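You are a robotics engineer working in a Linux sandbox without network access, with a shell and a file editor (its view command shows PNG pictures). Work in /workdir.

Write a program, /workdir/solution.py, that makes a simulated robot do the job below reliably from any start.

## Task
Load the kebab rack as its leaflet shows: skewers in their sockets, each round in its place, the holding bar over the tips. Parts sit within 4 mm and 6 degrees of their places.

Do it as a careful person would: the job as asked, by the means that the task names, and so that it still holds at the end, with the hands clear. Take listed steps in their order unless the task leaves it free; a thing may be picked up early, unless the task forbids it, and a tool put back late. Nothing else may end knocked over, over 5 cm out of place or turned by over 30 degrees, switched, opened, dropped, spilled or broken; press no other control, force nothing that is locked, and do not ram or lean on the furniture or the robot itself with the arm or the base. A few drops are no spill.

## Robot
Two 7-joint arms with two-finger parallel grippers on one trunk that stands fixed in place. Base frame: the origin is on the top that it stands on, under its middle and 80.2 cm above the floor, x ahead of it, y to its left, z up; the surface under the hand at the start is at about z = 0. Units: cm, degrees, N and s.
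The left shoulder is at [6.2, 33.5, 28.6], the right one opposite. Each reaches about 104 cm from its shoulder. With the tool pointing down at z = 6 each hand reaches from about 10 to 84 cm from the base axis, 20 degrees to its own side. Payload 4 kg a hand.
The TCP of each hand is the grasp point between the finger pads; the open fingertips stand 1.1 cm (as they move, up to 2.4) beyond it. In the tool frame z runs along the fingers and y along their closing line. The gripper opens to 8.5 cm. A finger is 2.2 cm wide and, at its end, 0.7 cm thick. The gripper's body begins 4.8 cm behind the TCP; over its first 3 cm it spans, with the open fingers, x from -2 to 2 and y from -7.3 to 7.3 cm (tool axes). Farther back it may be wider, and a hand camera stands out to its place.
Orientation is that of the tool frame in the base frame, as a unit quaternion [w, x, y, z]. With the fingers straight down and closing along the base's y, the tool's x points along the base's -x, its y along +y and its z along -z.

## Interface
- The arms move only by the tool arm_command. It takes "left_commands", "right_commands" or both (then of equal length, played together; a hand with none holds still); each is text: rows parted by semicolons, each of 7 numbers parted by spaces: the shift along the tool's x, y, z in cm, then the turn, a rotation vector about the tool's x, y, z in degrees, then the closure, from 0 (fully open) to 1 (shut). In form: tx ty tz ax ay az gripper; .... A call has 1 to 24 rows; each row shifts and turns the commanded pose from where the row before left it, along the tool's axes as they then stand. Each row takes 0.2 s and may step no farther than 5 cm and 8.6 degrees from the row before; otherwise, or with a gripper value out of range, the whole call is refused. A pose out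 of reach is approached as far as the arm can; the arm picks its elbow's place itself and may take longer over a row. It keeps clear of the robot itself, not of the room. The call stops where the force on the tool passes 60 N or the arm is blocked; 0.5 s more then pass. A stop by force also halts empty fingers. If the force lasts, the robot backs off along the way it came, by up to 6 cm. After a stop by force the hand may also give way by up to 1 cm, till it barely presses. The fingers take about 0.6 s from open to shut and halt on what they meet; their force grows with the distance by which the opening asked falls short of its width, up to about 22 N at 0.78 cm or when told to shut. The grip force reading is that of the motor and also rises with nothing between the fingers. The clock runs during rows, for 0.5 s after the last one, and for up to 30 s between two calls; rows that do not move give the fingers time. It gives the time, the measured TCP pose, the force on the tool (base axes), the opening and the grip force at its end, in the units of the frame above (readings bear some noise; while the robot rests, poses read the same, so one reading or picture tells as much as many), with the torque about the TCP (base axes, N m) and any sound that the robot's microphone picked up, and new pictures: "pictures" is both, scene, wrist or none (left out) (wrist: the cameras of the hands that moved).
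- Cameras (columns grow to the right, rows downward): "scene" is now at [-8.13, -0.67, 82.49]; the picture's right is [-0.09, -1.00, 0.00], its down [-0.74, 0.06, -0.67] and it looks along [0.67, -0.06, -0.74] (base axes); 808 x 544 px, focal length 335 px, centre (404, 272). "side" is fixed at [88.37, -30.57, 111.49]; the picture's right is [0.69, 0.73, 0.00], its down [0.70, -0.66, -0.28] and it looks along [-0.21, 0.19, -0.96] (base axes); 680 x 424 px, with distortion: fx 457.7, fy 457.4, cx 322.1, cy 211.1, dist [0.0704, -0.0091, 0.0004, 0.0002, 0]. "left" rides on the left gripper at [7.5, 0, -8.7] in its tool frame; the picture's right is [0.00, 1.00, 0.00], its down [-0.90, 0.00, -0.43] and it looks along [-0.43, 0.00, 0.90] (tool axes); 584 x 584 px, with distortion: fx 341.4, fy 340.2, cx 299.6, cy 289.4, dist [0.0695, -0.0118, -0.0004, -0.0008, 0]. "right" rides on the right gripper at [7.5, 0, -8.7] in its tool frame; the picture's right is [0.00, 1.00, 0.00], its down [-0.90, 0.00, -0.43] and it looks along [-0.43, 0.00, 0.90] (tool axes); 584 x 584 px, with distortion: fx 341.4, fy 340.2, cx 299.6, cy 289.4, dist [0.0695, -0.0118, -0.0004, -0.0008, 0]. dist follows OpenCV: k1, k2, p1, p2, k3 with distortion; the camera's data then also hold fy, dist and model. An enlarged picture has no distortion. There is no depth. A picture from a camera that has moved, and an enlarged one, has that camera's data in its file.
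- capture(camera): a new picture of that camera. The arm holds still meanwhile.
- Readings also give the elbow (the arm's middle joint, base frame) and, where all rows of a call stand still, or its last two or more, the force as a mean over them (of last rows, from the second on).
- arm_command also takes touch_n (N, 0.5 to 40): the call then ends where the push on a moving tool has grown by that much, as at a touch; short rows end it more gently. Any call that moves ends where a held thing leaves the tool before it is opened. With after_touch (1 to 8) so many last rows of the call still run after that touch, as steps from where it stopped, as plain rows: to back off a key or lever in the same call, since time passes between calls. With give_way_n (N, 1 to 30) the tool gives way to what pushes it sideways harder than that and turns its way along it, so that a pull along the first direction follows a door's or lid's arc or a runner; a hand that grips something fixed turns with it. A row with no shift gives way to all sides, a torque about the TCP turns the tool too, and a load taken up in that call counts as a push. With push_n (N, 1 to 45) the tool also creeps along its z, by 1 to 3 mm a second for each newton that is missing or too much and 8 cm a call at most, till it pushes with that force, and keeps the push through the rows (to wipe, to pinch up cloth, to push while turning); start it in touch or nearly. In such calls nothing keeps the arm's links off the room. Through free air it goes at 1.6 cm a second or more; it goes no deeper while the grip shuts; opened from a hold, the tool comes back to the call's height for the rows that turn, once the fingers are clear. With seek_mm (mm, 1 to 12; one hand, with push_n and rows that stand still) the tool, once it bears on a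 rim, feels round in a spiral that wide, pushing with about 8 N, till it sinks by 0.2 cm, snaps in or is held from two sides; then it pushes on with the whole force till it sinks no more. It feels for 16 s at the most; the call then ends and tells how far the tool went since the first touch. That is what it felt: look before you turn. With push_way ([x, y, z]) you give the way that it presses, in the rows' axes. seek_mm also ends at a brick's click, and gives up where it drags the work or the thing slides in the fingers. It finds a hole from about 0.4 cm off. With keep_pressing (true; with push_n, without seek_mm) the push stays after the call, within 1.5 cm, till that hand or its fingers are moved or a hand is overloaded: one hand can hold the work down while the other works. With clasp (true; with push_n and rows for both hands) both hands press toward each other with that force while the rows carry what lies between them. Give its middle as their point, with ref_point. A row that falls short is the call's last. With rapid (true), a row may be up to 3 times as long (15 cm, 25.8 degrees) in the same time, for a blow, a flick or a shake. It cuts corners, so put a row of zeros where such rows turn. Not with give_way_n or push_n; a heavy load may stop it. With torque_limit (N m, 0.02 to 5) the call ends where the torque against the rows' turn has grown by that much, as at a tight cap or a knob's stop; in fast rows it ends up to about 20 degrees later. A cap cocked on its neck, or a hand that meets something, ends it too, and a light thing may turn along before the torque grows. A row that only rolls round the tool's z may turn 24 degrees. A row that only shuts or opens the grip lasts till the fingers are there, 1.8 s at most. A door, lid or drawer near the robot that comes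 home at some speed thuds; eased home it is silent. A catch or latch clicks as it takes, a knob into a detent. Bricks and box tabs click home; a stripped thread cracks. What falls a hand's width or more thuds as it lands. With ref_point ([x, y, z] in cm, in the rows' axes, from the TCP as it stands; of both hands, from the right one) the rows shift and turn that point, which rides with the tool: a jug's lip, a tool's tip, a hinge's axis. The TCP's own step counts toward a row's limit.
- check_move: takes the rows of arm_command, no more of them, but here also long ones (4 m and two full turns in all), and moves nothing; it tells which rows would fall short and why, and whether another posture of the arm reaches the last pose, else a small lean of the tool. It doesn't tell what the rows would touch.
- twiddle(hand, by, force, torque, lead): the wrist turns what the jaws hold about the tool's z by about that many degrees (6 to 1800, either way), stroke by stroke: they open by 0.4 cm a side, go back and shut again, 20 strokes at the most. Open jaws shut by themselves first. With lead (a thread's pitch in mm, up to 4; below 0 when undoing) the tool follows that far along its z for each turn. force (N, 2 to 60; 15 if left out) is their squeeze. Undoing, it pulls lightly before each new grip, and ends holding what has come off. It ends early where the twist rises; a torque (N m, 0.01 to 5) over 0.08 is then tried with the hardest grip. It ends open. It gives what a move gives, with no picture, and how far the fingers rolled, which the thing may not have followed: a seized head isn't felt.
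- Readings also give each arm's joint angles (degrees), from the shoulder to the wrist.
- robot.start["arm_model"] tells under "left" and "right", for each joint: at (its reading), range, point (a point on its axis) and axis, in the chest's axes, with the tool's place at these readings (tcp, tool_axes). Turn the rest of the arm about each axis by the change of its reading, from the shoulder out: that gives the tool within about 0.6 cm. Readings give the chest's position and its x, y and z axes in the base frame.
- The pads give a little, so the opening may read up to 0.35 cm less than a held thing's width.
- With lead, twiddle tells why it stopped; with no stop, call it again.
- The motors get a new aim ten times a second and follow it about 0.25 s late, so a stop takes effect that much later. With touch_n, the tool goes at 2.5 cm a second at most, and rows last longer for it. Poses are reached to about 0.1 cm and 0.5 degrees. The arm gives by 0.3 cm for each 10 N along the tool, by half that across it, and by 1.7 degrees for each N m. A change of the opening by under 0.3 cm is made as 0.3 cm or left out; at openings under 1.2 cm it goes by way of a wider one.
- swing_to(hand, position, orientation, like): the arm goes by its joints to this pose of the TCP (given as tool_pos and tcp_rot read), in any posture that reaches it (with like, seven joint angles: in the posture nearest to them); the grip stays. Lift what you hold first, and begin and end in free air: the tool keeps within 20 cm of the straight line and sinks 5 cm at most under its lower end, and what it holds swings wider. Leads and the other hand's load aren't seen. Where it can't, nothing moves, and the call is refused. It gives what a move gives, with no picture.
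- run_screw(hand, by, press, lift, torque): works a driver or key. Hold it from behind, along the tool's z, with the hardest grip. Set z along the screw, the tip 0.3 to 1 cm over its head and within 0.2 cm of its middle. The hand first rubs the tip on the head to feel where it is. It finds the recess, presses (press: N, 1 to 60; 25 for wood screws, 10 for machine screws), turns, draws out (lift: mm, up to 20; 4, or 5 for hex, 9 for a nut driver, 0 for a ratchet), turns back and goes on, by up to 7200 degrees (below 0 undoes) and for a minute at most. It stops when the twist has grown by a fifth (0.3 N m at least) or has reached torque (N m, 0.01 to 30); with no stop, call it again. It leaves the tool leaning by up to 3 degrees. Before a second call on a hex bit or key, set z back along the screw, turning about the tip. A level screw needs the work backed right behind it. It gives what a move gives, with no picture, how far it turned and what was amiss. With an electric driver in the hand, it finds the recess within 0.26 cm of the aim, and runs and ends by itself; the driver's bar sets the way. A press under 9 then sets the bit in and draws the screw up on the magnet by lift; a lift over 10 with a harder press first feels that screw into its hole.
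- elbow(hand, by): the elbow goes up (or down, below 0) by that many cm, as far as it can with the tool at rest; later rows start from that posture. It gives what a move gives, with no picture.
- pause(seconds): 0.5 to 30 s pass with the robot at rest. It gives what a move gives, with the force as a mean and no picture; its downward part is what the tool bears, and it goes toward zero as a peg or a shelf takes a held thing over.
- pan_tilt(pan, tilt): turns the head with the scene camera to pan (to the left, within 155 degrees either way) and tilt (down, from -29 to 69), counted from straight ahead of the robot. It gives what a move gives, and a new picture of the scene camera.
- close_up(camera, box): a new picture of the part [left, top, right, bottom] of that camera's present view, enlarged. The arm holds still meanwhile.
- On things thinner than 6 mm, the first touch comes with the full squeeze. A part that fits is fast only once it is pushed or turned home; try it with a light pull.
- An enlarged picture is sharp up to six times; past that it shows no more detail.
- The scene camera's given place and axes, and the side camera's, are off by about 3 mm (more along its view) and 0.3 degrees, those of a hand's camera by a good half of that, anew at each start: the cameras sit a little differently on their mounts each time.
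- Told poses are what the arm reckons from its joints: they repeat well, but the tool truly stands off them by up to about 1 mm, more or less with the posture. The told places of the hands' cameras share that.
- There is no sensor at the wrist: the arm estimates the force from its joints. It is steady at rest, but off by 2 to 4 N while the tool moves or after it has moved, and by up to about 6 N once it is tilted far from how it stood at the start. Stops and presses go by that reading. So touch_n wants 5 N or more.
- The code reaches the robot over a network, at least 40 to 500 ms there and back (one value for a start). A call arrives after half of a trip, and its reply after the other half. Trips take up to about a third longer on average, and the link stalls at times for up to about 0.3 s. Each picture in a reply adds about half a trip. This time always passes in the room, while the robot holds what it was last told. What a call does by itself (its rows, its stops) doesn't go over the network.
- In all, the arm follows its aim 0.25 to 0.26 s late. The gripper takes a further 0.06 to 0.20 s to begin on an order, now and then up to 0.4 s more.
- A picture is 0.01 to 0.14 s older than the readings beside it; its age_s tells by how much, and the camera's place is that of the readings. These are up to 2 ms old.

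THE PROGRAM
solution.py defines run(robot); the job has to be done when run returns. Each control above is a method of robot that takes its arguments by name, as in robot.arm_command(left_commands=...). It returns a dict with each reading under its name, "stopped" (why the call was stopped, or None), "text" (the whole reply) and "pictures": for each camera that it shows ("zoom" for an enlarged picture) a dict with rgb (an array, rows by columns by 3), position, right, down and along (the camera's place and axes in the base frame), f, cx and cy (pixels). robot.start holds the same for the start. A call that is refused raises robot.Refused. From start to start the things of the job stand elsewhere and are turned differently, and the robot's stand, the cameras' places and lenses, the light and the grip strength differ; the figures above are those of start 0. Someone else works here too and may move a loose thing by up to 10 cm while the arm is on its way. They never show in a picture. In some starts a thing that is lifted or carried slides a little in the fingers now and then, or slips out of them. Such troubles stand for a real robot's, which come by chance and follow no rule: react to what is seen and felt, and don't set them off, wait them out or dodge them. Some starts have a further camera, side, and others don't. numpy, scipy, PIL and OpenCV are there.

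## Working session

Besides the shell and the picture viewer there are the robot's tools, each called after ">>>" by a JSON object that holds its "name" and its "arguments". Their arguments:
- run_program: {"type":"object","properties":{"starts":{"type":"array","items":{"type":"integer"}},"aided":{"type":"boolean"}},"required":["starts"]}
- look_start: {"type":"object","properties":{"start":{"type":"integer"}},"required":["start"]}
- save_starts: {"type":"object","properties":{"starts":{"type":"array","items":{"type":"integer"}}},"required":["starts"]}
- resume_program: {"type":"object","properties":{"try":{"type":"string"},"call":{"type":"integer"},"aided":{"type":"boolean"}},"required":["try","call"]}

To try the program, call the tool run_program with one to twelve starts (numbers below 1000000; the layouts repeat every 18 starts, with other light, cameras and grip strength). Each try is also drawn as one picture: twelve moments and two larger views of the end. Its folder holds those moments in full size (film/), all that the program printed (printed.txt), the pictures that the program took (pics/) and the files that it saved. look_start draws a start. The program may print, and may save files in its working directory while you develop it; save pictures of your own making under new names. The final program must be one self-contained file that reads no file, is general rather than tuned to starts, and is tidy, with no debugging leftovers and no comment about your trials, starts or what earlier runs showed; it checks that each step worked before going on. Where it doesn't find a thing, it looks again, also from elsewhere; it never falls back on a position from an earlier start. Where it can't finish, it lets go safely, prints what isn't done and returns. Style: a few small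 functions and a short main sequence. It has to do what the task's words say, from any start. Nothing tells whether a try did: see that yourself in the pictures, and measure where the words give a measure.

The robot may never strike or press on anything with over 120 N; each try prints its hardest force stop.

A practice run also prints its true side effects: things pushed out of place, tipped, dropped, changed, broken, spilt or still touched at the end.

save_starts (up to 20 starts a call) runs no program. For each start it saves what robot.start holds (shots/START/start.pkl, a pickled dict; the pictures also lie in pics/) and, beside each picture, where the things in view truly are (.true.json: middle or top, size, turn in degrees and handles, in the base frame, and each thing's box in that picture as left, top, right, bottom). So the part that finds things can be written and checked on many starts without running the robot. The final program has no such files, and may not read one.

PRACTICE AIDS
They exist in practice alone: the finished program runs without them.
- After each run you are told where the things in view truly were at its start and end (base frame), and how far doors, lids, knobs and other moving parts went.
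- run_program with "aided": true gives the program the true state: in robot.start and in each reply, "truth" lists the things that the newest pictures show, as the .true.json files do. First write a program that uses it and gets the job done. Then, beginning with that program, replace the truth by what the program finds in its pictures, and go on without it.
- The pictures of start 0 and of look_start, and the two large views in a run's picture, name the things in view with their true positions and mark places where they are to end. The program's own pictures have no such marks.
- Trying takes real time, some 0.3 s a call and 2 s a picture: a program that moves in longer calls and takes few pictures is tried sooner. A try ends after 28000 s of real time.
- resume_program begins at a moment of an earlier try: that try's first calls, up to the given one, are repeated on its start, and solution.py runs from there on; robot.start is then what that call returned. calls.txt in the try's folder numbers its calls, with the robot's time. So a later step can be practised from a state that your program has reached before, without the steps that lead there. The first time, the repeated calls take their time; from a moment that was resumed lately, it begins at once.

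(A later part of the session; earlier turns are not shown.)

```bash
cd /workdir && ls && cat mk.sh && wc -l src/*.py && cat src/a_shapes.py
```

```text
dev.py
ed.py
fake.py
geo.py
lg.sh
lib0.py
log.txt
logstat.py
mk.sh
mock.py
mock2.py
mont.py
old
pics
prof.py
rs.py
runs
shots
show.py
solution.py
src
src_031
src_034
st.py
start0
t1.py
t10.py
t11.py
t12.py
t13.py
t14.py
t15.py
t16.py
t17.py
t18.py
t19.py
t2.py
t20.py
t21.py
t22.py
t23.py
t24.py
t25.py
t26.py
t27.py
t28.py
t3.py
t30.py
t31.py
t32.py
t33.py
t34.py
t35.py
t36.py
t37.py
t38.py
t39.py
t4.py
t40.py
t41.py
t5.py
t6.py
t7.py
t8.py
t9.py
tab.py
v
x_drop.py
x_resume.py
#!/bin/sh
cd /workdir
if [ "$1" = final ]; then cat src/[a-y]_*.py > solution.py; else cat src/*.py > solution.py; fi
python -c "import solution" && wc -l solution.py
  205 src/a_shapes.py
  265 src/b_view.py
   90 src/c_arm.py
  287 src/d_bench.py
  338 src/e_steps.py
   82 src/z_debug.py
 1267 total
"""Loads the kebab rack: three skewers, nine rounds in the leaflet's order, then the holding bar.

Lengths are cm, angles degrees, poses 4 x 4 matrices. Every thing is a set of upright prisms in its own frame;
the same prisms give its edges in a picture, what it hides, and the room that it takes.
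"""
from collections import Counter, namedtuple
from contextlib import suppress
from functools import cache
from itertools import islice, product
from operator import itemgetter

import cv2
import numpy as np
from scipy.spatial import cKDTree
from scipy.spatial.transform import Rotation

# The leaflet, from the bottom up, and from left to right for one who faces the rack's front.
LAYERS = (("corn", "onion", "zucchini"), ("sausage", "corn", "sausage"), ("zucchini", "sausage", "onion"))
SOCKETS, POSTS = (-7.0, 0.0, 7.0), (-12.8, 12.8)
BOARD_Z, TRAY_Z = 1.0, 1.4
LOOK = 8.0  # how far above a grasp the hand looks at the thing
# The radius of each kind of round, then those of the rings that show on its faces.
ROUNDS = {"corn": (2.22, 2.2, 1.35), "onion": (2.13, 2.12, 1.9), "zucchini": (2.04, 1.92), "sausage": (1.74, 1.67)}
COLOURS = {"sausage": (-10, 30, 0.12), "wood": (8, 32, 0.3), "corn": (32, 66, 0.25), "zucchini": (50, 165, 0.12),
           "board": (190, 235, 0.2), "onion": (275, 350, 0.1)}  # hue from, hue to, least saturation
SURE = {**dict.fromkeys(ROUNDS, 0.3), "onion": 0.24, "skewer": 0.28, "bar": 0.3, "rack": 0.16}  # least score of a true match
OVAL = 0.025  # how far the rounds are from being round
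UP = np.array([0.0, 0.0, 1.0])
Thing = namedtuple("Thing", "kind pose")
Plan = namedtuple("Plan", "arm thing twist grip comfort goal drop direct", defaults=(None, 0, False))
first = itemgetter(0)


class Mishap(Exception):
    """A step did not work out."""


def unit(v):
    return v / np.maximum(np.linalg.norm(v, axis=-1, keepdims=True), 1e-9)


def wrap(angle):
    return (angle + 180) % 360 - 180


def azimuth(v):
    return np.degrees(np.arctan2(v[1], v[0]))


def frame(origin=(0, 0, 0), turn=(0, 0, 0)):
    pose = np.eye(4)
    pose[:3, :3], pose[:3, 3] = Rotation.from_rotvec(turn, degrees=True).as_matrix(), origin
    return pose


def spin(angle):
    return frame(turn=angle * UP)


def turn_of(pose):
    return Rotation.from_matrix(pose[:3, :3]).as_rotvec(degrees=True)


def apply(pose, points):
    return np.asarray(points, float) @ pose[:3, :3].T + pose[:3, 3]


def raised(pose, by):
    return frame(by * UP) @ pose


def apart(a, b):
    return np.linalg.norm(a[:2, 3] - b[:2, 3])


def between(a, b):
    """The pose b as seen from the pose a."""
    return np.linalg.inv(a) @ b


def grid(half_x, half_y, step):
    return np.array([(x, y, 0) for x in np.arange(-half_x, half_x + 0.01, step) for y in np.arange(-half_y, half_y + 0.01, step)])


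def tube(radius, low, high, y=0.0):
    return 0, y, radius, radius, radius, low, high


def block(x0, x1, y0, y1, low, high, corner=0.0):
    return (x0 + x1) / 2, (y0 + y1) / 2, abs(x1 - x0) / 2, abs(y1 - y0) / 2, corner, low, high


def marks(radii, z, ys=(0.0,)):
    return [tube(radius, face, face, y) for radius in radii for face in (-z, z) for y in ys]


def moved(shape, by):
    return [tuple(np.add(prism, (by[0], by[1], 0, 0, 0, by[2], by[2]))) for prism in shape]


SHAPES = {kind: [tube(rim, -1.2, 1.2), *marks([*rings, 0.38], 1.2)] for kind, (rim, *rings) in ROUNDS.items()}
SHAPES["skewer"] = [tube(0.3, -2.6, 9.8), tube(1.39, -0.2, 0.2), tube(0.3, 9.8, 9.8), tube(0.1, 11, 11)]
SHAPES["held up"] = [*SHAPES["skewer"], tube(1.3, -2.6, -0.2)]
SHAPES["fallen"] = [tube(0.2, -2.6, 10.6), SHAPES["skewer"][1]]  # from the side, only the rod's bright middle shows
SHAPES["gripped"] = [tube(0.3, -2.6, 5), SHAPES["skewer"][1], tube(0.26, 9.85, 10.1), tube(0.2, 10.2, 10.45),
                     tube(0.14, 10.55, 10.8), *SHAPES["skewer"][3:] * 3]  # the small tip counts thrice, as it tells the tilt
SHAPES["bar"] = [block(-1.3, 1.3, -14, 14, -0.4, 0.4), *marks([0.44], 0.4, SOCKETS), *marks([0.38], 0.4, POSTS)]
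SHAPES["rack"] = [block(-6, 6, -15, 15, 2.2, 2.2, corner=2.0),
                  *(tube(*size, y) for y in SOCKETS for size in ((0.9, TRAY_Z, 4.0), (0.425, 4.0, 4.0))),
                  *(tube(*size, y) for y in POSTS for size in ((0.6, TRAY_Z, 12.6), (0.32, 12.6, 13.6), (0.17, 14.1, 14.1)))]


THICKNESS = {"skewer": 0.6, "bar": 2.6, "corn": 4.2, "onion": 4.15, "zucchini": 3.95, "sausage": 3.35}
SLOTS = [*(("skewer", frame((0, y, 4.2))) for y in SOCKETS),
         *((kind, frame((0, y, 5.6 + 2.4 * level))) for level, layer in enumerate(LAYERS) for y, kind in zip(SOCKETS, layer)),
         ("bar", frame((0, 0, 13.0)))]

WALL = block(-5.5, 5.5, -14.5, 14.5, 1.5, 1.5, corner=1.5)  # where the tray's floor ends
HOLE = [tube(0.47, 1.2, 1.2), tube(0.37, 1.1, 1.1)]  # the chamfered mouth of a round

# pad: where the thing sits along the tool. width: the opening on the way down. near: the height over the grasp from which
# the hand feels its way. angles: the turns under which the thing is the same. grips: each a place along the thing and a lean
# with which it can be placed; odd_grips can only put it down. lying: its pose on the board. hover, entry, bite: its height
# when it is measured over the rack, when it first meets it, and when it is surely on. asides: see hovers. give: how far
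# off it still goes on.
Handling = namedtuple("Handling", "pad width near angles grips odd_grips lying hover entry bite asides give")
HANDLING = {kind: Handling(1.3, THICKNESS[kind] + 1.8, 3, range(0, 360, 10), [(0.7, lean) for lean in (25, 32, 17)],
                           [(0.5, lean) for lean in (0, 45, -45, -25, -65, -90)], frame(2.2 * UP),
                           18.4, 16.4, 14.9, [(-3.5, 0)], 0.3) for kind in ROUNDS}
HANDLING["skewer"] = Handling(0.8, 2.4, 6, range(0, 360, 10), [*product([7.4], (0, 10, -10, 17)), *product((3, 5, 7), (-45, -55))],
                              list(product((2, 4, 6, 8), (-90, -70, -115, -135))), frame(2.4 * UP, (96.7, 0, 0)),
                              11.2, 6.6, 5.1, [(-1.5, 0)], 0.13)
HANDLING["bar"] = Handling(1.6, 4.6, 2.5, (0, 180), [(0, lean) for lean in (0, 10, -10, 20, -20)],
                           list(product((5, -5, 10, -10), (0, 25, -25))), frame(1.4 * UP),
                           18.2, 15.6, 13.15, [(-13, 5), (1, 4.5)], 0.18)


def hand_shape(width):
    """Pads, fingers, links, body, wrist and camera, in the tool frame."""
    w = width / 2
    finger = [(1.15, w, w + 0.8, -1.4, 2.4), (1.2, w + 0.6, w + 1.5, -1.4, 1.3), (1.6, w, w + 3.4, -4.8, -0.8),
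              (2.0, w, 7.4, -4.8, -3.0)]
    return [*(block(-x, x, side * y0, side * y1, z0, z1) for x, y0, y1, z0, z1 in finger for side in (-1, 1)),
            block(-2, 2, -7.4, 7.4, -9.8, -4.7), tube(3.8, -14, -9.7), tube(4.7, -36, -14),
            block(-5.6, -2.8, -1.6, 1.6, -14, -8.1), block(3.8, 10.1, -1.6, 1.6, -12, -8.1),
            block(3, 8.2, -4.7, 4.7, -21, -13)]


def corners(shape):
    return np.array([corner for cx, cy, hx, hy, _, low, high in shape
                     for corner in product((cx - hx, cx + hx), (cy - hy, cy + hy), (low, high))])


def distance(shape, pose, points):
    """Each point's distance from the shape at this pose; below 0 inside."""
    cx, cy, hx, hy, corner, low, high = np.float32(shape).reshape(-1, 7).T
    x, y, z = np.moveaxis(((points - pose[:3, 3]) @ pose[:3, :3]).astype(np.float32)[..., None], -2, 0)
    x, y, z = abs(x - cx) - hx + corner, abs(y - cy) - hy + corner, np.maximum(low - z, z - high)
    flat = np.hypot(np.maximum(x, 0), np.maximum(y, 0)) + np.minimum(np.maximum(x, y), 0) - corner
    return (np.hypot(np.maximum(flat, 0), np.maximum(z, 0)) + np.minimum(np.maximum(flat, z), 0)).min(-1, initial=99)


@cache
def perimeter(prism):
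    """Points round a prism's section, and the outward direction at each."""
    cx, cy, hx, hy, corner = prism[:5]
    points, normals = [], []
    for quarter, (sx, sy) in enumerate(((1, 1), (-1, 1), (-1, -1), (1, -1))):
        start = np.array([sx * (hx - corner), sy * (hy - corner), 0])
        end = np.array([-sy * (hx - corner), sx * (hy - corner), 0])
        arc = (np.arange(n := int(np.ceil(5 * np.sqrt(corner)))) + 0.5) / max(n, 1)
        side = (np.arange(n := int(np.ceil(np.linalg.norm(end - start)))) + 0.5) / max(n, 1)
        angle = (quarter + np.r_[arc, np.ones(n)]) * np.pi / 2
        normals.append(np.stack([np.cos(angle), np.sin(angle), 0 * angle], 1))
        points.append(start + np.r_[0 * arc, side][:, None] * (end - start) + corner * normals[-1])
    return np.vstack(points) + [cx, cy, 0], np.vstack(normals)


def surface(shape):
    return np.vstack([perimeter(prism)[0] + z * UP for prism in shape
                      for z in np.linspace(*prism[5:], int(np.ceil(prism[6] - prism[5])) + 1)])


def bottom(kind, pose):
    return apply(pose, surface(SHAPES[kind]))[:, 2].min()


def outline(shape, eye):
    """Points on the shape's rims and flanks as seen from the eye, and the edge's direction at each."""
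    points, ways = [], []
    for prism in shape:
        rim, normal = perimeter(prism)
        low, high = prism[5:]
        faces = {low, high} if low == high or prism[2] > 0.35 else set()
        if low < high and prism[4] > 1.5:  # a round's near face is given by its rings
            faces.discard(np.clip(eye[2], low, high))
        for z in faces:
            points.append(rim + z * UP)
            ways.append(np.cross(UP, normal))
        if prism[2] == prism[4] < np.hypot(*(eye[:2] - prism[:2])):
            heights = np.arange(low + 0.2, high, 0.5)[:, None] * UP
            for side in (-1, 1):
                points.append([*prism[:2], 0] + side * prism[4] * unit(np.cross(UP, eye - [*prism[:2], 0])) + heights)
                ways.append(0 * heights + UP)
    return np.vstack(points), np.vstack(ways)
```

```bash
cd /workdir && cat src/b_view.py
```

```text
def attitudes(kind):
    """The ways in which a thing can lie on the board, the usual one first."""
    def tipped(z, tilt, step):
        return [spin(way) @ frame(z * UP, (tilt, 0, 0)) for way in range(0, 180 if tilt == 90 else 360, step)]

    if kind == "skewer":
        return [frame(3.6 * UP), *tipped(2.4, 96.7, 4), *tipped(2.4, 85, 4), *tipped(2.8, 70, 4)]
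    if kind in ROUNDS:
        heights = {tilt: BOARD_Z + abs(frame(turn=(0, tilt, 0))[2, :3]) @ (ROUNDS[kind][0], 0, 1.2) for tilt in (18, 35, 60, 90)}
        return [frame(2.2 * UP), *(pose for tilt, z in heights.items() for pose in tipped(z, tilt, 20))]
    return [raised(spin(angle), z) for z in {"bar": (2.6, 1.4, 3.8), "rack": [0]}[kind] for angle in range(-90, 90, 3)]


def resting(kind, pose):
    """The shape of a loose thing, with the holder under a standing skewer."""
    return SHAPES[kind if kind != "skewer" else "held up" if pose[2, 2] > 0.9 else "fallen"]


def lies_level(pose):
    """Whether a thing stands or lies as it would on a bare floor."""
    return abs(pose[2, 2] - np.cos(np.radians([0, 90, 96.7]))).min() < 0.01


def toppled(kind, pose):
    """The pose that a round or a skewer tips into on a bare floor."""
    tilt = np.degrees(np.arccos(np.clip(pose[2, 2], -1, 1)))
    fall = min(np.array((0, 90, 180) if kind in ROUNDS else [96.7]) - tilt, key=abs)
    return pose @ frame(turn=fall * unit(np.cross(pose[2, :3], UP)))


def slack(kind, pose):
    """How far a fit may shift a thing that lies about along its axes, turn it about them, and make it oval."""
    if kind in ("rack", "bar"):
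        return 0.4, 0.4, 0.3, 2 * (kind == "bar"), 6 * (kind == "bar"), 2, 0, 0
    tipped, oval = abs(pose[2, 2]) < 0.995, OVAL * (kind in ROUNDS)
    return 0.4, 0.4, 0.4, 6 * (not lies_level(pose)), 6 * tipped, 0, oval, oval


def play(kind):
    """The same for a thing between the fingers, which close along its x."""
    plays = {"skewer": (0.12, 0.14, 0.45, 3.5, 0.7, 0, 0, 0), "bar": (0.25, 0.5, 0.4, 3, 1.5, 1, 0, 0)}
    return np.array(plays.get(kind, (0.25, 0.5, 0.45, 0, 0, 0, OVAL, OVAL)))


FINE = (0.12, 0.12, 0, 0, 0, 0, 0, 0)  # the same for a last, small shift


def displaced(pose, change):
    """The pose after a shift, a turn and a squeeze that makes circles oval."""
    squeeze = np.eye(4)
    squeeze[:2, :2] += change[6:], (change[7], -change[6])
    return pose @ frame(change[:3], change[3:6]) @ squeeze


def white(robot, camera):
    """The colour in which this camera shows what is grey, as most of its first picture is."""
    pixels = robot.start["pictures"][camera]["rgb"].reshape(-1, 3) + 0.5
    return np.float32(np.median(pixels / pixels[:, 1:2], 0))


def agreement(support, normal):
    """The share of an outline that edges bear out, counting most the direction in which they do so least."""
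    across = np.swapaxes(normal, -1, -2)
    shares = np.linalg.solve(across @ normal + 0.5 * np.eye(2), across * support[..., None, :] @ normal)
    mean = np.trace(shares, axis1=-1, axis2=-2) / 2
    return mean - 0.7 * np.sqrt(np.maximum(mean ** 2 - np.linalg.det(shares), 0))


class View:
    """A picture, its colours and its edges. hiding: shapes and poses that block the view."""

    def __init__(self, picture, grey, hiding=()):
        self.camera, self.hiding = picture, list(hiding)
        self.eye = np.array(picture["position"], float)
        self.axes = np.array([picture["right"], picture["down"], picture["along"]], float)
        self.size = np.array(picture["rgb"].shape[1::-1])
        rgb = cv2.GaussianBlur(picture["rgb"].astype(np.float32) / 255, (0, 0), 0.8)
        hue, saturation, value = cv2.split(cv2.cvtColor(rgb / grey, cv2.COLOR_RGB2HSV))
        self.masks = {name: np.float32(((hue - low) % 360 < high - low) & (saturation > least) & (value > 0.08))
                      for name, (low, high, least) in COLOURS.items()}
        self.masks["steel"] = np.float32(saturation < 0.35) * (1 - self.masks["board"])
        self.slope = gx, gy = [cv2.Sobel(rgb, -1, *way, scale=1 / 8) for way in ((1, 0), (0, 1))]
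        self.tensor = np.dstack([(gx * gx - gy * gy).sum(2), 2 * (gx * gy).sum(2), (gx * gx + gy * gy).sum(2)])
        self.grain = 4 * np.percentile(self.tensor[..., 2], 30) + 2e-4

    def project(self, points):
        c, local = self.camera, ((points - self.eye) @ self.axes.T).astype(np.float32)
        x, y = (local[..., i] / np.maximum(local[..., 2], 0.1) for i in (0, 1))
        if "dist" in c:
            (k1, k2, p1, p2, _), r2 = map(float, c["dist"]), np.minimum(x * x + y * y, 3)
            gain = 1 + r2 * (k1 + k2 * r2) + 2 * (p1 * y + p2 * x)
            x, y = x * gain + p2 * r2, y * gain + p1 * r2
        return np.stack([c["cx"] + c["f"] * x, c["cy"] + c.get("fy", c["f"]) * y], -1)

    def pixels(self, length, pose):
        return length * self.camera["f"] / np.linalg.norm(pose[:3, 3] - self.eye)

    def box(self, points):
        uv = self.project(points)
        return [int(edge) for edge in (*np.clip(uv.min(0), 0, self.size - 20), *np.clip(uv.max(0), 20, self.size))]

    @staticmethod
    def sample(image, uv):
        flat = np.resize(uv.astype(np.float32) - 0.5, (uv.size // 2000 + 1, 1000, 2))
        values = cv2.remap(image, flat, None, cv2.INTER_LINEAR).reshape(-1, *image.shape[2:])
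        return values[:uv.size // 2].reshape(uv.shape[:-1] + image.shape[2:])

    def shows(self, points, hiding):
        """Which points lie in the picture and behind none of the hiding shapes."""
        uv, sight = self.project(points), self.eye - points
        seen = np.all((uv > 4) & (uv < self.size - 4), 1)
        reach = np.minimum(np.linalg.norm(sight, axis=1, keepdims=True) - 4, 30) * unit(sight)
        for shape, pose in hiding:
            rays = points[seen, None] + reach[seen, None] * np.linspace(0.1, 1, 60)[:, None] ** 2
            seen[seen] = distance([prism for prism in shape if prism[5] < prism[6]], pose, rays).min(1) > -0.02
        return seen

    def visible(self, shape, pose, hiding):
        """The points of the shape's outline that show, and the edge's direction at each."""
        coarse = [prism for prism in shape if self.pixels(prism[2], raised(pose, prism[6])) > 1.3]
        points, ways = outline(coarse or shape, apply(np.linalg.inv(pose), self.eye))
        seen = self.shows(apply(pose, points), [(shape, pose), *hiding])
        return points[seen], ways[seen]

    def trace(self, points, ways):
        """Where edge points fall in the picture, and the edge's normal there."""
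        uv = self.project(points)
        return uv, unit(self.project(points + 0.1 * ways) - uv)[..., ::-1] * np.float32([1, -1])

    def blurred(self, length, pose):
        return cv2.GaussianBlur(self.tensor, (0, 0), max(1.0, self.pixels(length, pose)))

    def support(self, tensor, uv, normal):
        """From 1 where a clear edge has this normal, to -1 where it runs across."""
        (a, b, power), (x, y) = np.moveaxis(self.sample(tensor, uv), -1, 0), np.moveaxis(normal, -1, 0)
        return (a * (x * x - y * y) + 2 * b * x * y) / (power + self.grain)

    def discount(self, shape, pose):
        """Takes note of a known thing: it hides what lies behind it, and its edges count for nothing else."""
        points, ways = self.visible(shape, pose, ())
        strokes = self.project(apply(pose, np.stack([points - 0.5 * ways, points + 0.5 * ways], 1)))
        cv2.polylines(self.tensor, np.int32(strokes), False, 0, int(self.pixels(0.5, pose)) + 1)
        self.hiding.append((shape, pose))

    def tint(self, kind, pose):
        """How much of a thing at this pose has this kind's colour."""
        body = surface(SHAPES[kind][:1])
        points = apply(pose, body * (1 - 0.12 / body.max(0)))
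        shown = self.sample(self.masks.get(kind, self.masks["steel"]), self.project(points))[self.shows(points, self.hiding)]
        return shown.sum() / max(len(shown), len(points) / 2)

    def search(self, kind, poses, places):
        """The agreement of each pose (rows), shifted to each place (columns)."""
        middle = frame(places[np.linalg.norm(places - places.mean(0), axis=1).argmin()])
        tensor, scores = self.blurred(0.22, middle), np.zeros((len(poses), len(places)))
        for row, pose in zip(scores, poses):
            points, ways = self.visible(resting(kind, pose), middle @ pose, ())
            few = slice(None, None, len(points) // 60 + 1)
            if len(points):
                uv, normal = self.trace(apply(pose, points[few]) + places[:, None], ways[few] @ pose[:3, :3].T)
                row[:] = agreement(self.support(tensor, uv, normal), normal)
        return scores

    def nearest_edges(self, uv, normal, reach):
        """The offset along each normal of the likeliest edge within reach, and its clearness."""
        offsets = np.linspace(-reach, reach, int(2 * reach) + 3)
        gx, gy = (self.sample(g, uv[:, None] + offsets[:, None] * normal[:, None]) for g in self.slope)
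        steep = np.linalg.norm(gx * normal[:, None, :1] + gy * normal[:, None, 1:], axis=2)
        before, here, after = steep[:, :-2], steep[:, 1:-1], steep[:, 2:]
        clear = (here > before) * (here >= after) * here / (here + np.sqrt(self.grain))
        peak = (after - before) / np.maximum(4 * here - 2 * before - 2 * after, 1e-6) * (offsets[1] - offsets[0])
        best = np.arange(len(uv)), (clear * np.exp(-(offsets[1:-1] / reach) ** 2)).argmax(1)
        return np.clip((offsets[1:-1] + peak)[best], -reach, reach), clear[best]

    def pull(self, points, ways, pose, reach):
        """For each point of an outline: its way to the nearest edge, how each change of pose moves it, and its support."""
        uv, normal = self.trace(apply(pose, points), ways @ pose[:3, :3].T)
        motions = np.array([*np.eye(3)[:, None] + 0 * points, *np.cross(np.radians(np.eye(3))[:, None], points),
                            points * (1, -1, 0), points[:, [1, 0, 2]] * (1, 1, 0)])
        slope = ((self.project(apply(pose, points + 0.1 * motions)) - uv) * normal).sum(2) / 0.1
        return *self.nearest_edges(uv, normal, reach), slope.T, self.support(self.tensor, uv, normal), normal


def settle(outlines, pose, slack, change):
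    """Draws the outlines of some views, at pose and moved by change, onto their edges; gives the score and the change."""
    stiffness, size = np.diag(np.maximum(slack, 1e-4) ** -2.0), outlines[0][0].pixels(1, pose)
    for reach in np.geomspace(max(3, 0.4 * size), max(2.5, 0.15 * size), 6):
        pulls = (view.pull(points, ways, displaced(pose, change), reach) for view, points, ways in outlines)
        offset, clear, slope, support, normal = map(np.concatenate, zip(*pulls))
        step = 0 * change
        for scale in np.geomspace(reach, reach / 3, 4):
            hold = clear / (1 + ((offset - slope @ step) / scale) ** 2) ** 2
            step = np.linalg.solve(slope.T * hold @ slope + stiffness, slope.T * hold @ offset - stiffness @ change)
        change = change + step
    return agreement(hold * support, normal) - 0.005 * change @ stiffness @ change, change


def likeliest(outlines, pose, slack, tries):
    """Of many random changes within about the slack, the few after which the outlines agree best with the edges."""
    changes, traces = np.random.default_rng(0).uniform(-1.5, 1.5, (200 * tries, 8)) * slack, []
    turns = Rotation.from_rotvec(-changes[:, 3:6], degrees=True).as_matrix()
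    for view, points, ways in outlines:
        few = slice(None, None, len(points) // 100 + 1)
        uv, normal = view.trace(apply(pose, points[few] @ turns + changes[:, None, :3]), ways[few] @ turns @ pose[:3, :3].T)
        traces.append((view.support(view.blurred(0.13, pose), uv, normal), normal))
    return list(changes[agreement(*map(np.hstack, zip(*traces))).argsort()[-tries:]])


def fit(views, shape, pose, slack, tries=10):
    """The score (about 0.3 to 0.8 where the shape is there) and pose of the best match near pose, in all views at once."""
    starts = [np.zeros(8)]
    for rough in (True, False):
        outlines = [(view, *view.visible(shape, displaced(pose, starts[0]), view.hiding)) for view in views]
        outlines = [seen for seen in outlines if len(seen[1]) >= 15]
        if not outlines:
            return 0.0, pose
        starts += likeliest(outlines, pose, slack, tries) if rough else []
        score, *starts = max((settle(outlines, pose, slack, start) for start in starts), key=first)
    return score, pose @ frame(starts[0][:3], starts[0][3:6])


def match(views, kind, pose):
    """As fit, for a thing at rest; it counts for less where little of it shows, or where it lacks its colour."""
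    shape = resting(kind, pose)
    score, pose = fit(views, shape, pose, slack(kind, pose), tries=3)
    if kind == "bar":  # its roll shows poorly, and the fingers roll it level anyway
        pose = pose @ frame(turn=(0, np.degrees(np.arctan(pose[2, 0] / pose[2, 2])), 0))
    shown = np.mean([len(view.visible(shape, pose, view.hiding)[0]) for view in views]) / len(outline(shape, 99 + UP)[0])
    return score * (2 * shown) ** 0.5 * min(1, max(view.tint(kind, pose) for view in views) / 0.3), pose


def locate(views, kind, poses, near, reach):
    """The score and pose of a thing within reach of that point that lies in one of these poses; level ones are favoured."""
    places = grid(reach, reach, 0.33) + near * (1 - UP)
    scores, found = sum(view.search(kind, poses, places) for view in views), []
    ranked = scores.max(1).argsort()[::-1]
    for i in {0, *ranked[:4], *[i for i in ranked if lies_level(poses[i])][:3]}:
        score, pose = match(views, kind, frame(places[scores[i].argmax()]) @ poses[i])
        found.append((score * (1.2 if i == 0 else 1.1 if lies_level(poses[i]) else 1), pose))
    return max(found, key=first)


def relocate(views, kind, pose, reach):
    """The same for a thing that lies as in this pose."""
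    return locate(views, kind, [frame(-pose[:3, 3] * (1 - UP)) @ pose], pose[:3, 3], reach)


def spot(views, kind, poses, places):
    """The scores and poses of the things of this kind that show at these places."""
    view = views[0]
    uv, blur = view.project(places + 2.6 * UP), view.pixels(0.8, frame(places.mean(0)))
    tint, busy = (view.sample(cv2.GaussianBlur(image, (0, 0), blur), uv)
                  for image in (view.masks.get(kind, view.masks["steel"]), view.tensor[..., 2]))
    places = places[(tint > 0.05) & (busy > view.grain)]
    places = places[view.shows(places + 2.6 * UP, view.hiding)]
    if not len(places):
        return []
    scores, found = np.mean([view.search(kind, poses, places) for view in views], 0).max(0), []
    while len(found) < 6 * len(views) and scores.max() > 0.8 * SURE[kind]:
        peak = places[scores.argmax()]
        scores[np.linalg.norm(places - peak, axis=1) < 2] = 0
        found.append(locate(views, kind, poses, peak, 1.0))
    return [(score, pose) for score, pose in found if score > SURE[kind]]
```

```bash
cd /workdir && cat src/c_arm.py src/d_bench.py
```

```text
def facing(heading, lean=0.0):
    """Fingers down, the camera on the side of heading, and the fingertips swung that way by lean."""
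    return spin(heading) @ frame(turn=(0, -lean, 0)) @ frame(turn=(180, 0, 0))


class Arm:
    """One arm: pose is that of its tool, load the thing that it holds, in the tool frame."""

    UPPER, FORE, HAND = 42.1, 31.4, 31.0
    ELBOW_UP = [-14, 10, 0, 85, 0, 85, 44]

    def __init__(self, robot, name):
        self.robot, self.name, self.side = robot, name, 1 if name == "left" else -1
        self.shoulder = np.add(robot.start["chest position"], robot.start["arm_model"][name]["point"][1])
        self.home = frame((40, 46 * self.side, 38)) @ facing(-30 * self.side)
        self.width, self.load, self.grey = 8.5, None, white(robot, name)
        self.read(robot.start)

    def read(self, reply):
        self.pose = frame(reply[self.name + "_tool_pos"])
        self.pose[:3, :3] = Rotation.from_quat(np.roll(reply[self.name + "_tcp_rot"], -1)).as_matrix()
        self.opening = reply[self.name + "_opening"]
        return reply

    def ease(self, tool):
        """Degrees left to the nearest joint's end at this pose, with the elbow up; below 0 out of reach."""
        wrist = tool[:3, 3] - self.HAND * tool[:3, 2] - self.shoulder
        span = np.linalg.norm(wrist)
        if not 24.5 < span < self.UPPER + self.FORE:
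            return -1.0
        bend = np.degrees(np.arccos((span ** 2 - self.UPPER ** 2 - self.FORE ** 2) / (2 * self.UPPER * self.FORE)))
        dip = np.arccos((span ** 2 + self.FORE ** 2 - self.UPPER ** 2) / (2 * span * self.FORE))
        fore = np.cos(dip) * wrist / span - np.sin(dip) * unit(UP - wrist * wrist[2] / span ** 2)
        pitch = np.degrees(np.arccos(fore @ tool[:3, 2]))
        roll = np.degrees(np.arccos(np.clip(-unit(np.cross(fore, tool[:3, 2])) @ tool[:3, 1], -1, 1)))
        return min(bend - 12, 145 - bend, 117 - pitch, pitch - 10, (165 - roll) / 2)

    def heading(self, tool):
        """The tool's heading, counted so that a turn from one heading to another never passes the wrist's stop."""
        out = azimuth(tool[:3, 3] - self.HAND * tool[:3, 2] - self.shoulder)
        return out + wrap(azimuth(tool[:3, 1]) + 90 - out)

    def path(self, goals, step):
        """Poses along straight lines from the tool through the goals."""
        poses = [self.pose]
        for b in goals:
            a = poses[-1]
            heading, swing, shift = self.heading(a), self.heading(b) - self.heading(a), b[:3, 3] - a[:3, 3]
            tip = turn_of(between(spin(-heading) @ a, spin(-heading - swing) @ b))
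            count = int(max(np.linalg.norm(shift) / step, (abs(swing) + np.linalg.norm(tip)) / 7.5)) + 1
            poses += [frame(a[:3, 3] + t * shift) @ spin(t * swing) @ frame(-a[:3, 3]) @ a @ frame(turn=t * tip)
                      for t in np.arange(1, count + 1) / count] + [b]
        return poses

    def go(self, *goals, step=3.0, **options):
        """Moves through the goals; tells whether it got there. A load that has left the fingers is forgotten."""
        poses, closure = self.path(goals, step)[:-1], 1 - self.width / 8.5
        rows = [" ".join(f"{value:.4f}" for value in (*move[:3, 3], *turn_of(move), closure))
                for move in map(between, poses, poses[1:])]
        for i in range(0, len(rows), 24):
            reply = self.read(self.robot.arm_command(**{self.name + "_commands": "; ".join(rows[i:i + 24])}, **options))
            if self.load and self.opening < 0.5 * THICKNESS[self.load.kind]:
                self.load = None
            if reply["stopped"] or np.linalg.norm((poses[min(i + 24, len(rows))] - self.pose)[:3, 3]) > 1.5:
                return False
        return True

    def jaws(self, width):
        self.width, self.load = width, None
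        self.go(self.pose)

    def rise(self, height):
        """Goes straight up toward that height, as far as the arm reaches with ease."""
        tops = [raised(self.pose, by) for by in np.arange(height - self.pose[2, 3], 0, -1.0)]
        for top in [top for top in tops if self.ease(top) > 4][:1]:
            self.go(top, step=2.0)

    def go_home(self):
        """Goes up and swings to the place where the arm waits, in its usual posture."""
        self.rise(40)
        quaternion = np.roll(Rotation.from_matrix(self.home[:3, :3]).as_quat(), 1).tolist()
        self.read(self.robot.swing_to(hand=self.name, position=self.home[:3, 3].tolist(), orientation=quaternion,
                                      like=self.ELBOW_UP))

    def look(self, box=None):
        reply = self.robot.close_up(camera=self.name, box=box) if box else self.robot.capture(camera=self.name)
        hiding = [(hand_shape(self.opening - 0.15 * (self.opening > 1))[:9], self.pose)]
        return View(reply["pictures"]["zoom" if box else self.name], self.grey, hiding)


class Bench:
    """What is known of the table: the board, the rack with what is on it, the loose things, and the room left free."""

    def __init__(self, robot):
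        self.robot, self.arms = robot, [Arm(robot, "left"), Arm(robot, "right")]
        self.board = self.rack = self.last_seen = None
        self.loaded, self.loose, self.fixtures = list(SHAPES["rack"]), [], []
        self.wanted, self.doubted, self.bumps = Counter(kind for kind, _ in SLOTS), [], []
        self.setbacks, self.dice = 0, np.random.default_rng(0)

    def whim(self):
        """A factor for a choice's merit: 1 at first, and more at random after setbacks, so that other ways are tried."""
        return self.dice.uniform(0.8 ** self.setbacks, 1)

    def missing(self):
        return self.wanted - Counter(kind for kind, _ in self.loose)

    def nearest(self, kind):
        """The loose thing of this kind that lies nearest to the rack; after many setbacks, any."""
        things = [thing for thing in self.loose if thing.kind == kind]
        if not things:
            raise Mishap(f"no {kind} is in sight")
        return min(things, key=lambda thing: apart(thing.pose, self.rack) * self.whim())

    def note(self, kind, pose):
        """Takes note of a loose thing. It can't lie lower than the floor, and lies level on it where nothing props it."""
        floor, room = self.floor(apply(pose, surface(SHAPES[kind]))), distance(SHAPES[kind], pose, self.obstacles(None, pose, 20))
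        bare = (kind in ROUNDS or kind == "skewer" and pose[2, 2] < 0.8) and np.ptp(floor) == 0 and np.all(room > 0.5)
        pose = toppled(kind, pose) if bare else pose
        sunk = floor.min() - bottom(kind, pose)
        self.loose.append(Thing(kind, raised(pose, sunk if bare else max(0, sunk))))
        return self.loose[-1]

    def forget(self, thing):
        self.loose = [other for other in self.loose if other is not thing]

    def add(self, kind, slot):
        """Notes that a thing now sits in this slot of the rack."""
        self.loaded += moved(SHAPES[kind], slot[:3, 3])
        self.wanted[kind] -= 1
        self.doubted, self.bumps, self.setbacks = [], [], 0

    def lose_rack(self):
        """The rack has to be found anew; till then, the place where it was is kept clear of."""
        self.bumps.append(apply(self.rack, surface(self.loaded)))
        self.rack = None

    def obstacles(self, arm, near, reach, but=None):
        """Points on all that stands within reach of the pose near, other than this arm and the thing but."""
        things = [(resting(*thing), thing.pose) for thing in self.loose if thing is not but]
        things += [(hand_shape(8.5), other.home) for other in self.arms if other is not arm]
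        things += [] if self.rack is None else [(self.loaded, self.rack)]
        points = np.vstack(self.fixtures + self.bumps + [apply(pose, surface(shape)) for shape, pose in things])
        return points[np.linalg.norm(points[:, :2] - near[:2, 3], axis=1) < reach]

    def floor(self, points, margin=0.0):
        """The height of the table, the board (taken wider by the margin) or the tray under each point."""
        def over(pose, half):
            return pose is not None and np.all(abs(apply(np.linalg.inv(pose), points)[:, :2]) < half, 1)

        return np.maximum(BOARD_Z * over(self.board, self.half + margin), TRAY_Z * over(self.rack, (6, 15)))

    def over_floor(self, tool, width):
        """The tool's pose, raised as far as it takes to keep the hand off the floor."""
        points = apply(tool, corners(hand_shape(width)))
        return raised(tool, max(0, (self.floor(points, 2) + 0.15 - points[:, 2]).max()))

    def leeway(self, arm, near, reach, width):
        """A function that tells how well a pose of the tool keeps clear of things and the joints' ends; 1 is plenty."""
        points, shapes = self.obstacles(arm, near, reach + 32), [(hand_shape(width), np.eye(4))]
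        shapes += [(SHAPES[arm.load.kind], arm.load.pose)] if arm.load else []
        tree = cKDTree(points)

        def margin(tool):
            close = points[tree.query_ball_point(apply(tool, (0, 0, -14)), 26)]
            return min(1, arm.ease(tool) / 10, *(distance(shape, tool @ pose, close).min(initial=9) / 2 for shape, pose in shapes))

        return margin

    def way(self, arm, goal):
        """The shortest of some ways to the goal that keeps the hand and its load in reach and clear of everything."""
        line, across = arm.path([goal], 1.0), unit(np.cross(UP, (goal - arm.pose)[:3, 3]))
        margin = self.leeway(arm, line[len(line) // 2], apart(arm.pose, goal) / 2, max(arm.width, arm.opening))
        ends = [(end[:3, 3], margin(end) - 0.15) for end in (arm.pose, goal)]

        def length(way):
            return np.linalg.norm(np.diff([pose[:3, 3] for pose in (arm.pose, *way)], axis=0), axis=1).sum()

        def clear(tool, least):
            return margin(tool) > min(least, *(there + np.linalg.norm(tool[:3, 3] - end) / 20 for end, there in ends))

        ways = [[frame(side * across + max(0, top - pose[2, 3]) * UP) @ pose for pose in (line[i], line[-1 - j])] + [goal]
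                for i, j in product((0, len(line) // 4, len(line) // 2 - 1), repeat=2)
                for top in (0, 17, 21, 24, 28, 33) for side in (0, -6, 6)]
        for least, way in product((0.85, 0.25), sorted(ways, key=length)) if margin(goal) > 0 else ():
            if all(clear(tool, least) for tool in arm.path(way, 1.5)):
                return way

    def travel(self, arm, goal):
        """Takes the hand and its load to the goal; where it doesn't get there, it sets out once more from its home."""
        self.park(but=arm)
        load = arm.load
        for _ in range(2):
            way = self.way(arm, goal)
            arrived = way and arm.go(*way)
            if load:
                self.last_seen = arm.pose[:3, 3]
            if arm.load is not load:
                raise Mishap(f"the {load.kind} has left the fingers")
            if arrived:
                return
            arm.go_home()
        raise Mishap("the hand did not get there")

    def park(self, but=None):
        for arm in self.arms:
            if arm is not but and np.linalg.norm((arm.pose - arm.home)[:3, 3]) > 2:
                arm.go(*self.way(arm, arm.home) or [arm.pose])
                arm.go_home()


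def head_view(robot, box=None):
    reply = robot.close_up(camera="scene", box=box) if box else robot.capture(camera="scene")
    return View(reply["pictures"]["zoom" if box else "scene"], white(robot, "scene"))


def look_twice(bench, arm, tool, width):
    """A view from this pose of the tool, where the hand ends, and one from beside it."""
    arm.width, views = width, []
    margin = bench.leeway(arm, tool, 0, width)
    beside = max((raised(tool @ frame((0, side, 0)), up) for up in (1, 5) for side in (-7, 7)),
                 key=lambda pose: margin(pose) - apart(pose, arm.pose) / 100)
    for pose in (beside, tool):
        bench.travel(arm, pose)
        views.insert(0, arm.look())
    return views


def look_down(bench, point):
    """Two views of the board about that point, by the hand that gets best above it."""
    options, inward = [], unit((bench.board[:3, 3] - point) * (1 - UP))
    for arm in bench.arms:
        margin = bench.leeway(arm, frame(point), 25, 8.5)
        for heading, off in product(range(0, 360, 20), (0, 6, 12)):
            tool = frame(point * (1 - UP) + off * inward + 24 * UP) @ facing(heading, 25) @ frame((-10, 0, -3))
            effort = off + apart(tool, arm.pose) / 20 + abs(arm.heading(tool) - arm.heading(arm.pose)) / 30
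            options.append((min(arm.ease(tool), 35) * bench.whim() + 50 * margin(tool) - effort, arm, tool))
    return look_twice(bench, *max(options, key=first)[1:], 8.5)


def outward(pose):
    """The same pose, or its half turn: the one whose x points away from the robot."""
    return pose @ spin(180 * (pose[:2, 0] @ pose[:2, 3] < 0))


def distinct(matches, known=()):
    """The poses of the matches, the best first, without those that repeat a better or a known one."""
    poses = list(known)
    for _, pose in sorted(matches, key=first, reverse=True):
        if all(apart(pose, other) > 2.5 for other in poses):
            poses.append(pose)
    return poses[len(known):]


def find_board(bench):
    """Finds the blue board; its frame has y along it and x away from the robot."""
    places = grid(60, 90, 0.5) + [65, 0, BOARD_Z]
    for pan in (None, 0, 45, -45):
        if pan is not None:
            bench.robot.pan_tilt(pan=pan, tilt=48)
        view = head_view(bench.robot)
        blue = np.uint8(view.sample(view.masks["board"], view.project(places)) > 0.5).reshape(241, -1)
        _, labels = cv2.connectedComponents(cv2.morphologyEx(blue, cv2.MORPH_OPEN, np.ones((5, 5))))
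        patch = places[labels.ravel() == np.bincount(labels.ravel(), blue.ravel()).argmax()]
        centre, size, angle = cv2.minAreaRect(np.float32(patch[:, :2]))
        if 80 < max(size) < 100 and 32 < min(size) < 42 and view.shows(patch, ()).all():
            bench.board = outward(frame((*centre, 0), (angle + 90 * (size[0] > size[1])) * UP))
            bench.half = np.sort(size) / 2
            return note_clutter(bench, view)
    raise Mishap("the board is not in sight")


def note_clutter(bench, view):
    """Whatever isn't bare table behind the board, the leaflet above all, is kept clear of, as is the room off its ends."""
    points = apply(bench.board, [(-bench.half[0] - back, y, z) for back in range(2, 30, 2) for y in range(-60, 61, 2)
                                 for z in range(1, 26, 2) if z < 2 * back])
    bare = cv2.erode(cv2.medianBlur(view.masks["wood"] + view.masks["board"], 3), np.ones((3, 3)))
    walls = [(x, side * (bench.half[1] + 14), z) for x in range(-6, 20, 3) for side in (-1, 1) for z in range(3, 60, 4)]
    bench.fixtures += [points[view.sample(bare, view.project(points)) < 0.5], apply(bench.board, walls)]


def find_rack(bench, sights, places):
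    """Finds the rack in these sights, and then again from close by."""
    for rough in (outward(pose) for views in sights for pose in distinct(spot(views, "rack", attitudes("rack"), places))):
        views, turns = look_down(bench, rough[:3, 3]), [spin(azimuth(rough[:3, 0]) + turn) for turn in (0, -2, 2, -4, 4)]
        _, rack = locate(views, "rack", turns, rough[:3, 3], 2.5)
        score, rack = fit(views, bench.loaded, rack, slack("rack", rack))
        if score > SURE["rack"]:
            bench.rack, bench.bumps = rack, []
            return


def refresh(bench, views, near, reach):
    """Measures the rack, and the loose things within reach of that point, anew in a hand's views."""
    if bench.rack is not None and views[0].shows(apply(bench.rack, grid(5, 14, 2)), ()).mean() > 0.6:
        score, rack = fit(views, bench.loaded, bench.rack, slack("rack", bench.rack))
        bench.rack = rack if score > SURE["rack"] else bench.rack
    for thing in [thing for thing in bench.loose if apart(thing.pose, frame(near)) < reach]:
        score, pose = relocate(views, *thing, 2)
        if score > SURE[thing.kind]:
            bench.forget(thing)
            bench.note(thing.kind, pose)


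def sightings(bench):
    """Batches of sights of the board: where a thing was last seen, or from the head; then from the hands all along it."""
    def from_above(point):
        views = look_down(bench, point)
        refresh(bench, views, point, 30)
        known = [(resting(*thing), thing.pose) for thing in bench.loose]
        for view, (shape, pose) in product(views, known + [([*bench.loaded, WALL], bench.rack)] * (bench.rack is not None)):
            view.discount(shape, pose)
        return [views]

    if bench.last_seen is not None:
        yield from_above(bench.last_seen)
    else:
        whole = head_view(bench.robot)
        yield [[head_view(bench.robot, whole.box(apply(bench.board, corners([block(-24, 20, y - 26, y + 26, 0, 7)]))))]
               for y in np.array([0, -0.62, 0.62]) * bench.half[1]]
    for x, y in ((0.3, 0), (0, -0.7), (0, 0.7), (-0.7, 0.35), (-0.7, -0.35)):
        yield from_above(apply(bench.board, (*bench.half * (x, y), 0)))


def survey(bench, kinds):
    """Finds the rack and the missing things of these kinds, looking from more places while any are not found."""
    places, doubted = apply(bench.board, grid(*(bench.half + 22), 0.5)), []
    places = places[cKDTree(bench.fixtures[0]).query(places + 2 * UP)[0] > 2]
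    for sights in sightings(bench):
        stereo = len(sights[0]) > 1
        on_board = places[bench.floor(places, 3) > 0]
        if bench.rack is None:
            find_rack(bench, sights, on_board)
        for kind in set(kinds) & set(bench.missing()):
            poses = attitudes(kind)[:1 if kind == "skewer" and not stereo else None]
            within = places if stereo and (kind in ROUNDS or bench.setbacks > 1) else on_board
            matches = [found for views in sights for found in spot(views, kind, poses, within)]
            for pose in distinct(matches, [thing.pose for thing in bench.loose if thing.kind == kind]):
                if any(apart(pose, other) < 2 for other in bench.doubted):
                    doubted.append(Thing(kind, pose))
                elif bench.missing()[kind]:
                    bench.note(kind, pose)
        if bench.rack is not None and not set(kinds) & set(bench.missing()):
            return
    bench.loose += doubted[:1]
    if bench.rack is None:
        raise Mishap("the rack is not in sight")


def review(bench, views, thing):
    """Measures a loose thing and what is round it anew in a hand's views; gives that thing as it now lies."""
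    near = bench.last_seen = thing.pose[:3, 3]
    bench.forget(thing)
    refresh(bench, views, near, 12)
    for view in views:
        view.hiding.append((bench.loaded, bench.rack))
    levels = dict.fromkeys(bench.floor(np.vstack([near, near + grid(3, 3, 3)])))
    poses = [raised(pose, level - BOARD_Z) for level in levels for pose in attitudes(thing.kind)]
    score, pose = max(locate(views, thing.kind, poses, near, 3), match(views, *thing), key=first)
    if score < 0.8 * SURE[thing.kind]:
        bench.doubted.append(thing.pose)
        raise Mishap(f"the {thing.kind} is not where it was")
    return bench.note(thing.kind, pose)


def seated(bench, views, kind, slot):
    """Whether the views show a thing of this kind in this slot of the rack; one that is stuck above it counts as loose."""
    for view in views:
        view.hiding.append((bench.loaded, bench.rack))
    score, pose = fit(views, SHAPES[kind], bench.rack @ slot, slack(kind, slot))
    miss = (pose - bench.rack @ slot)[:3, 3] * (1, 1, 0.6 if kind in ROUNDS else 1)
    shown, home = score > 0.7 * SURE[kind], np.linalg.norm(miss) < 0.8
    if shown and not home and kind == "bar":
        bench.note(kind, pose)
    return shown and home
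```

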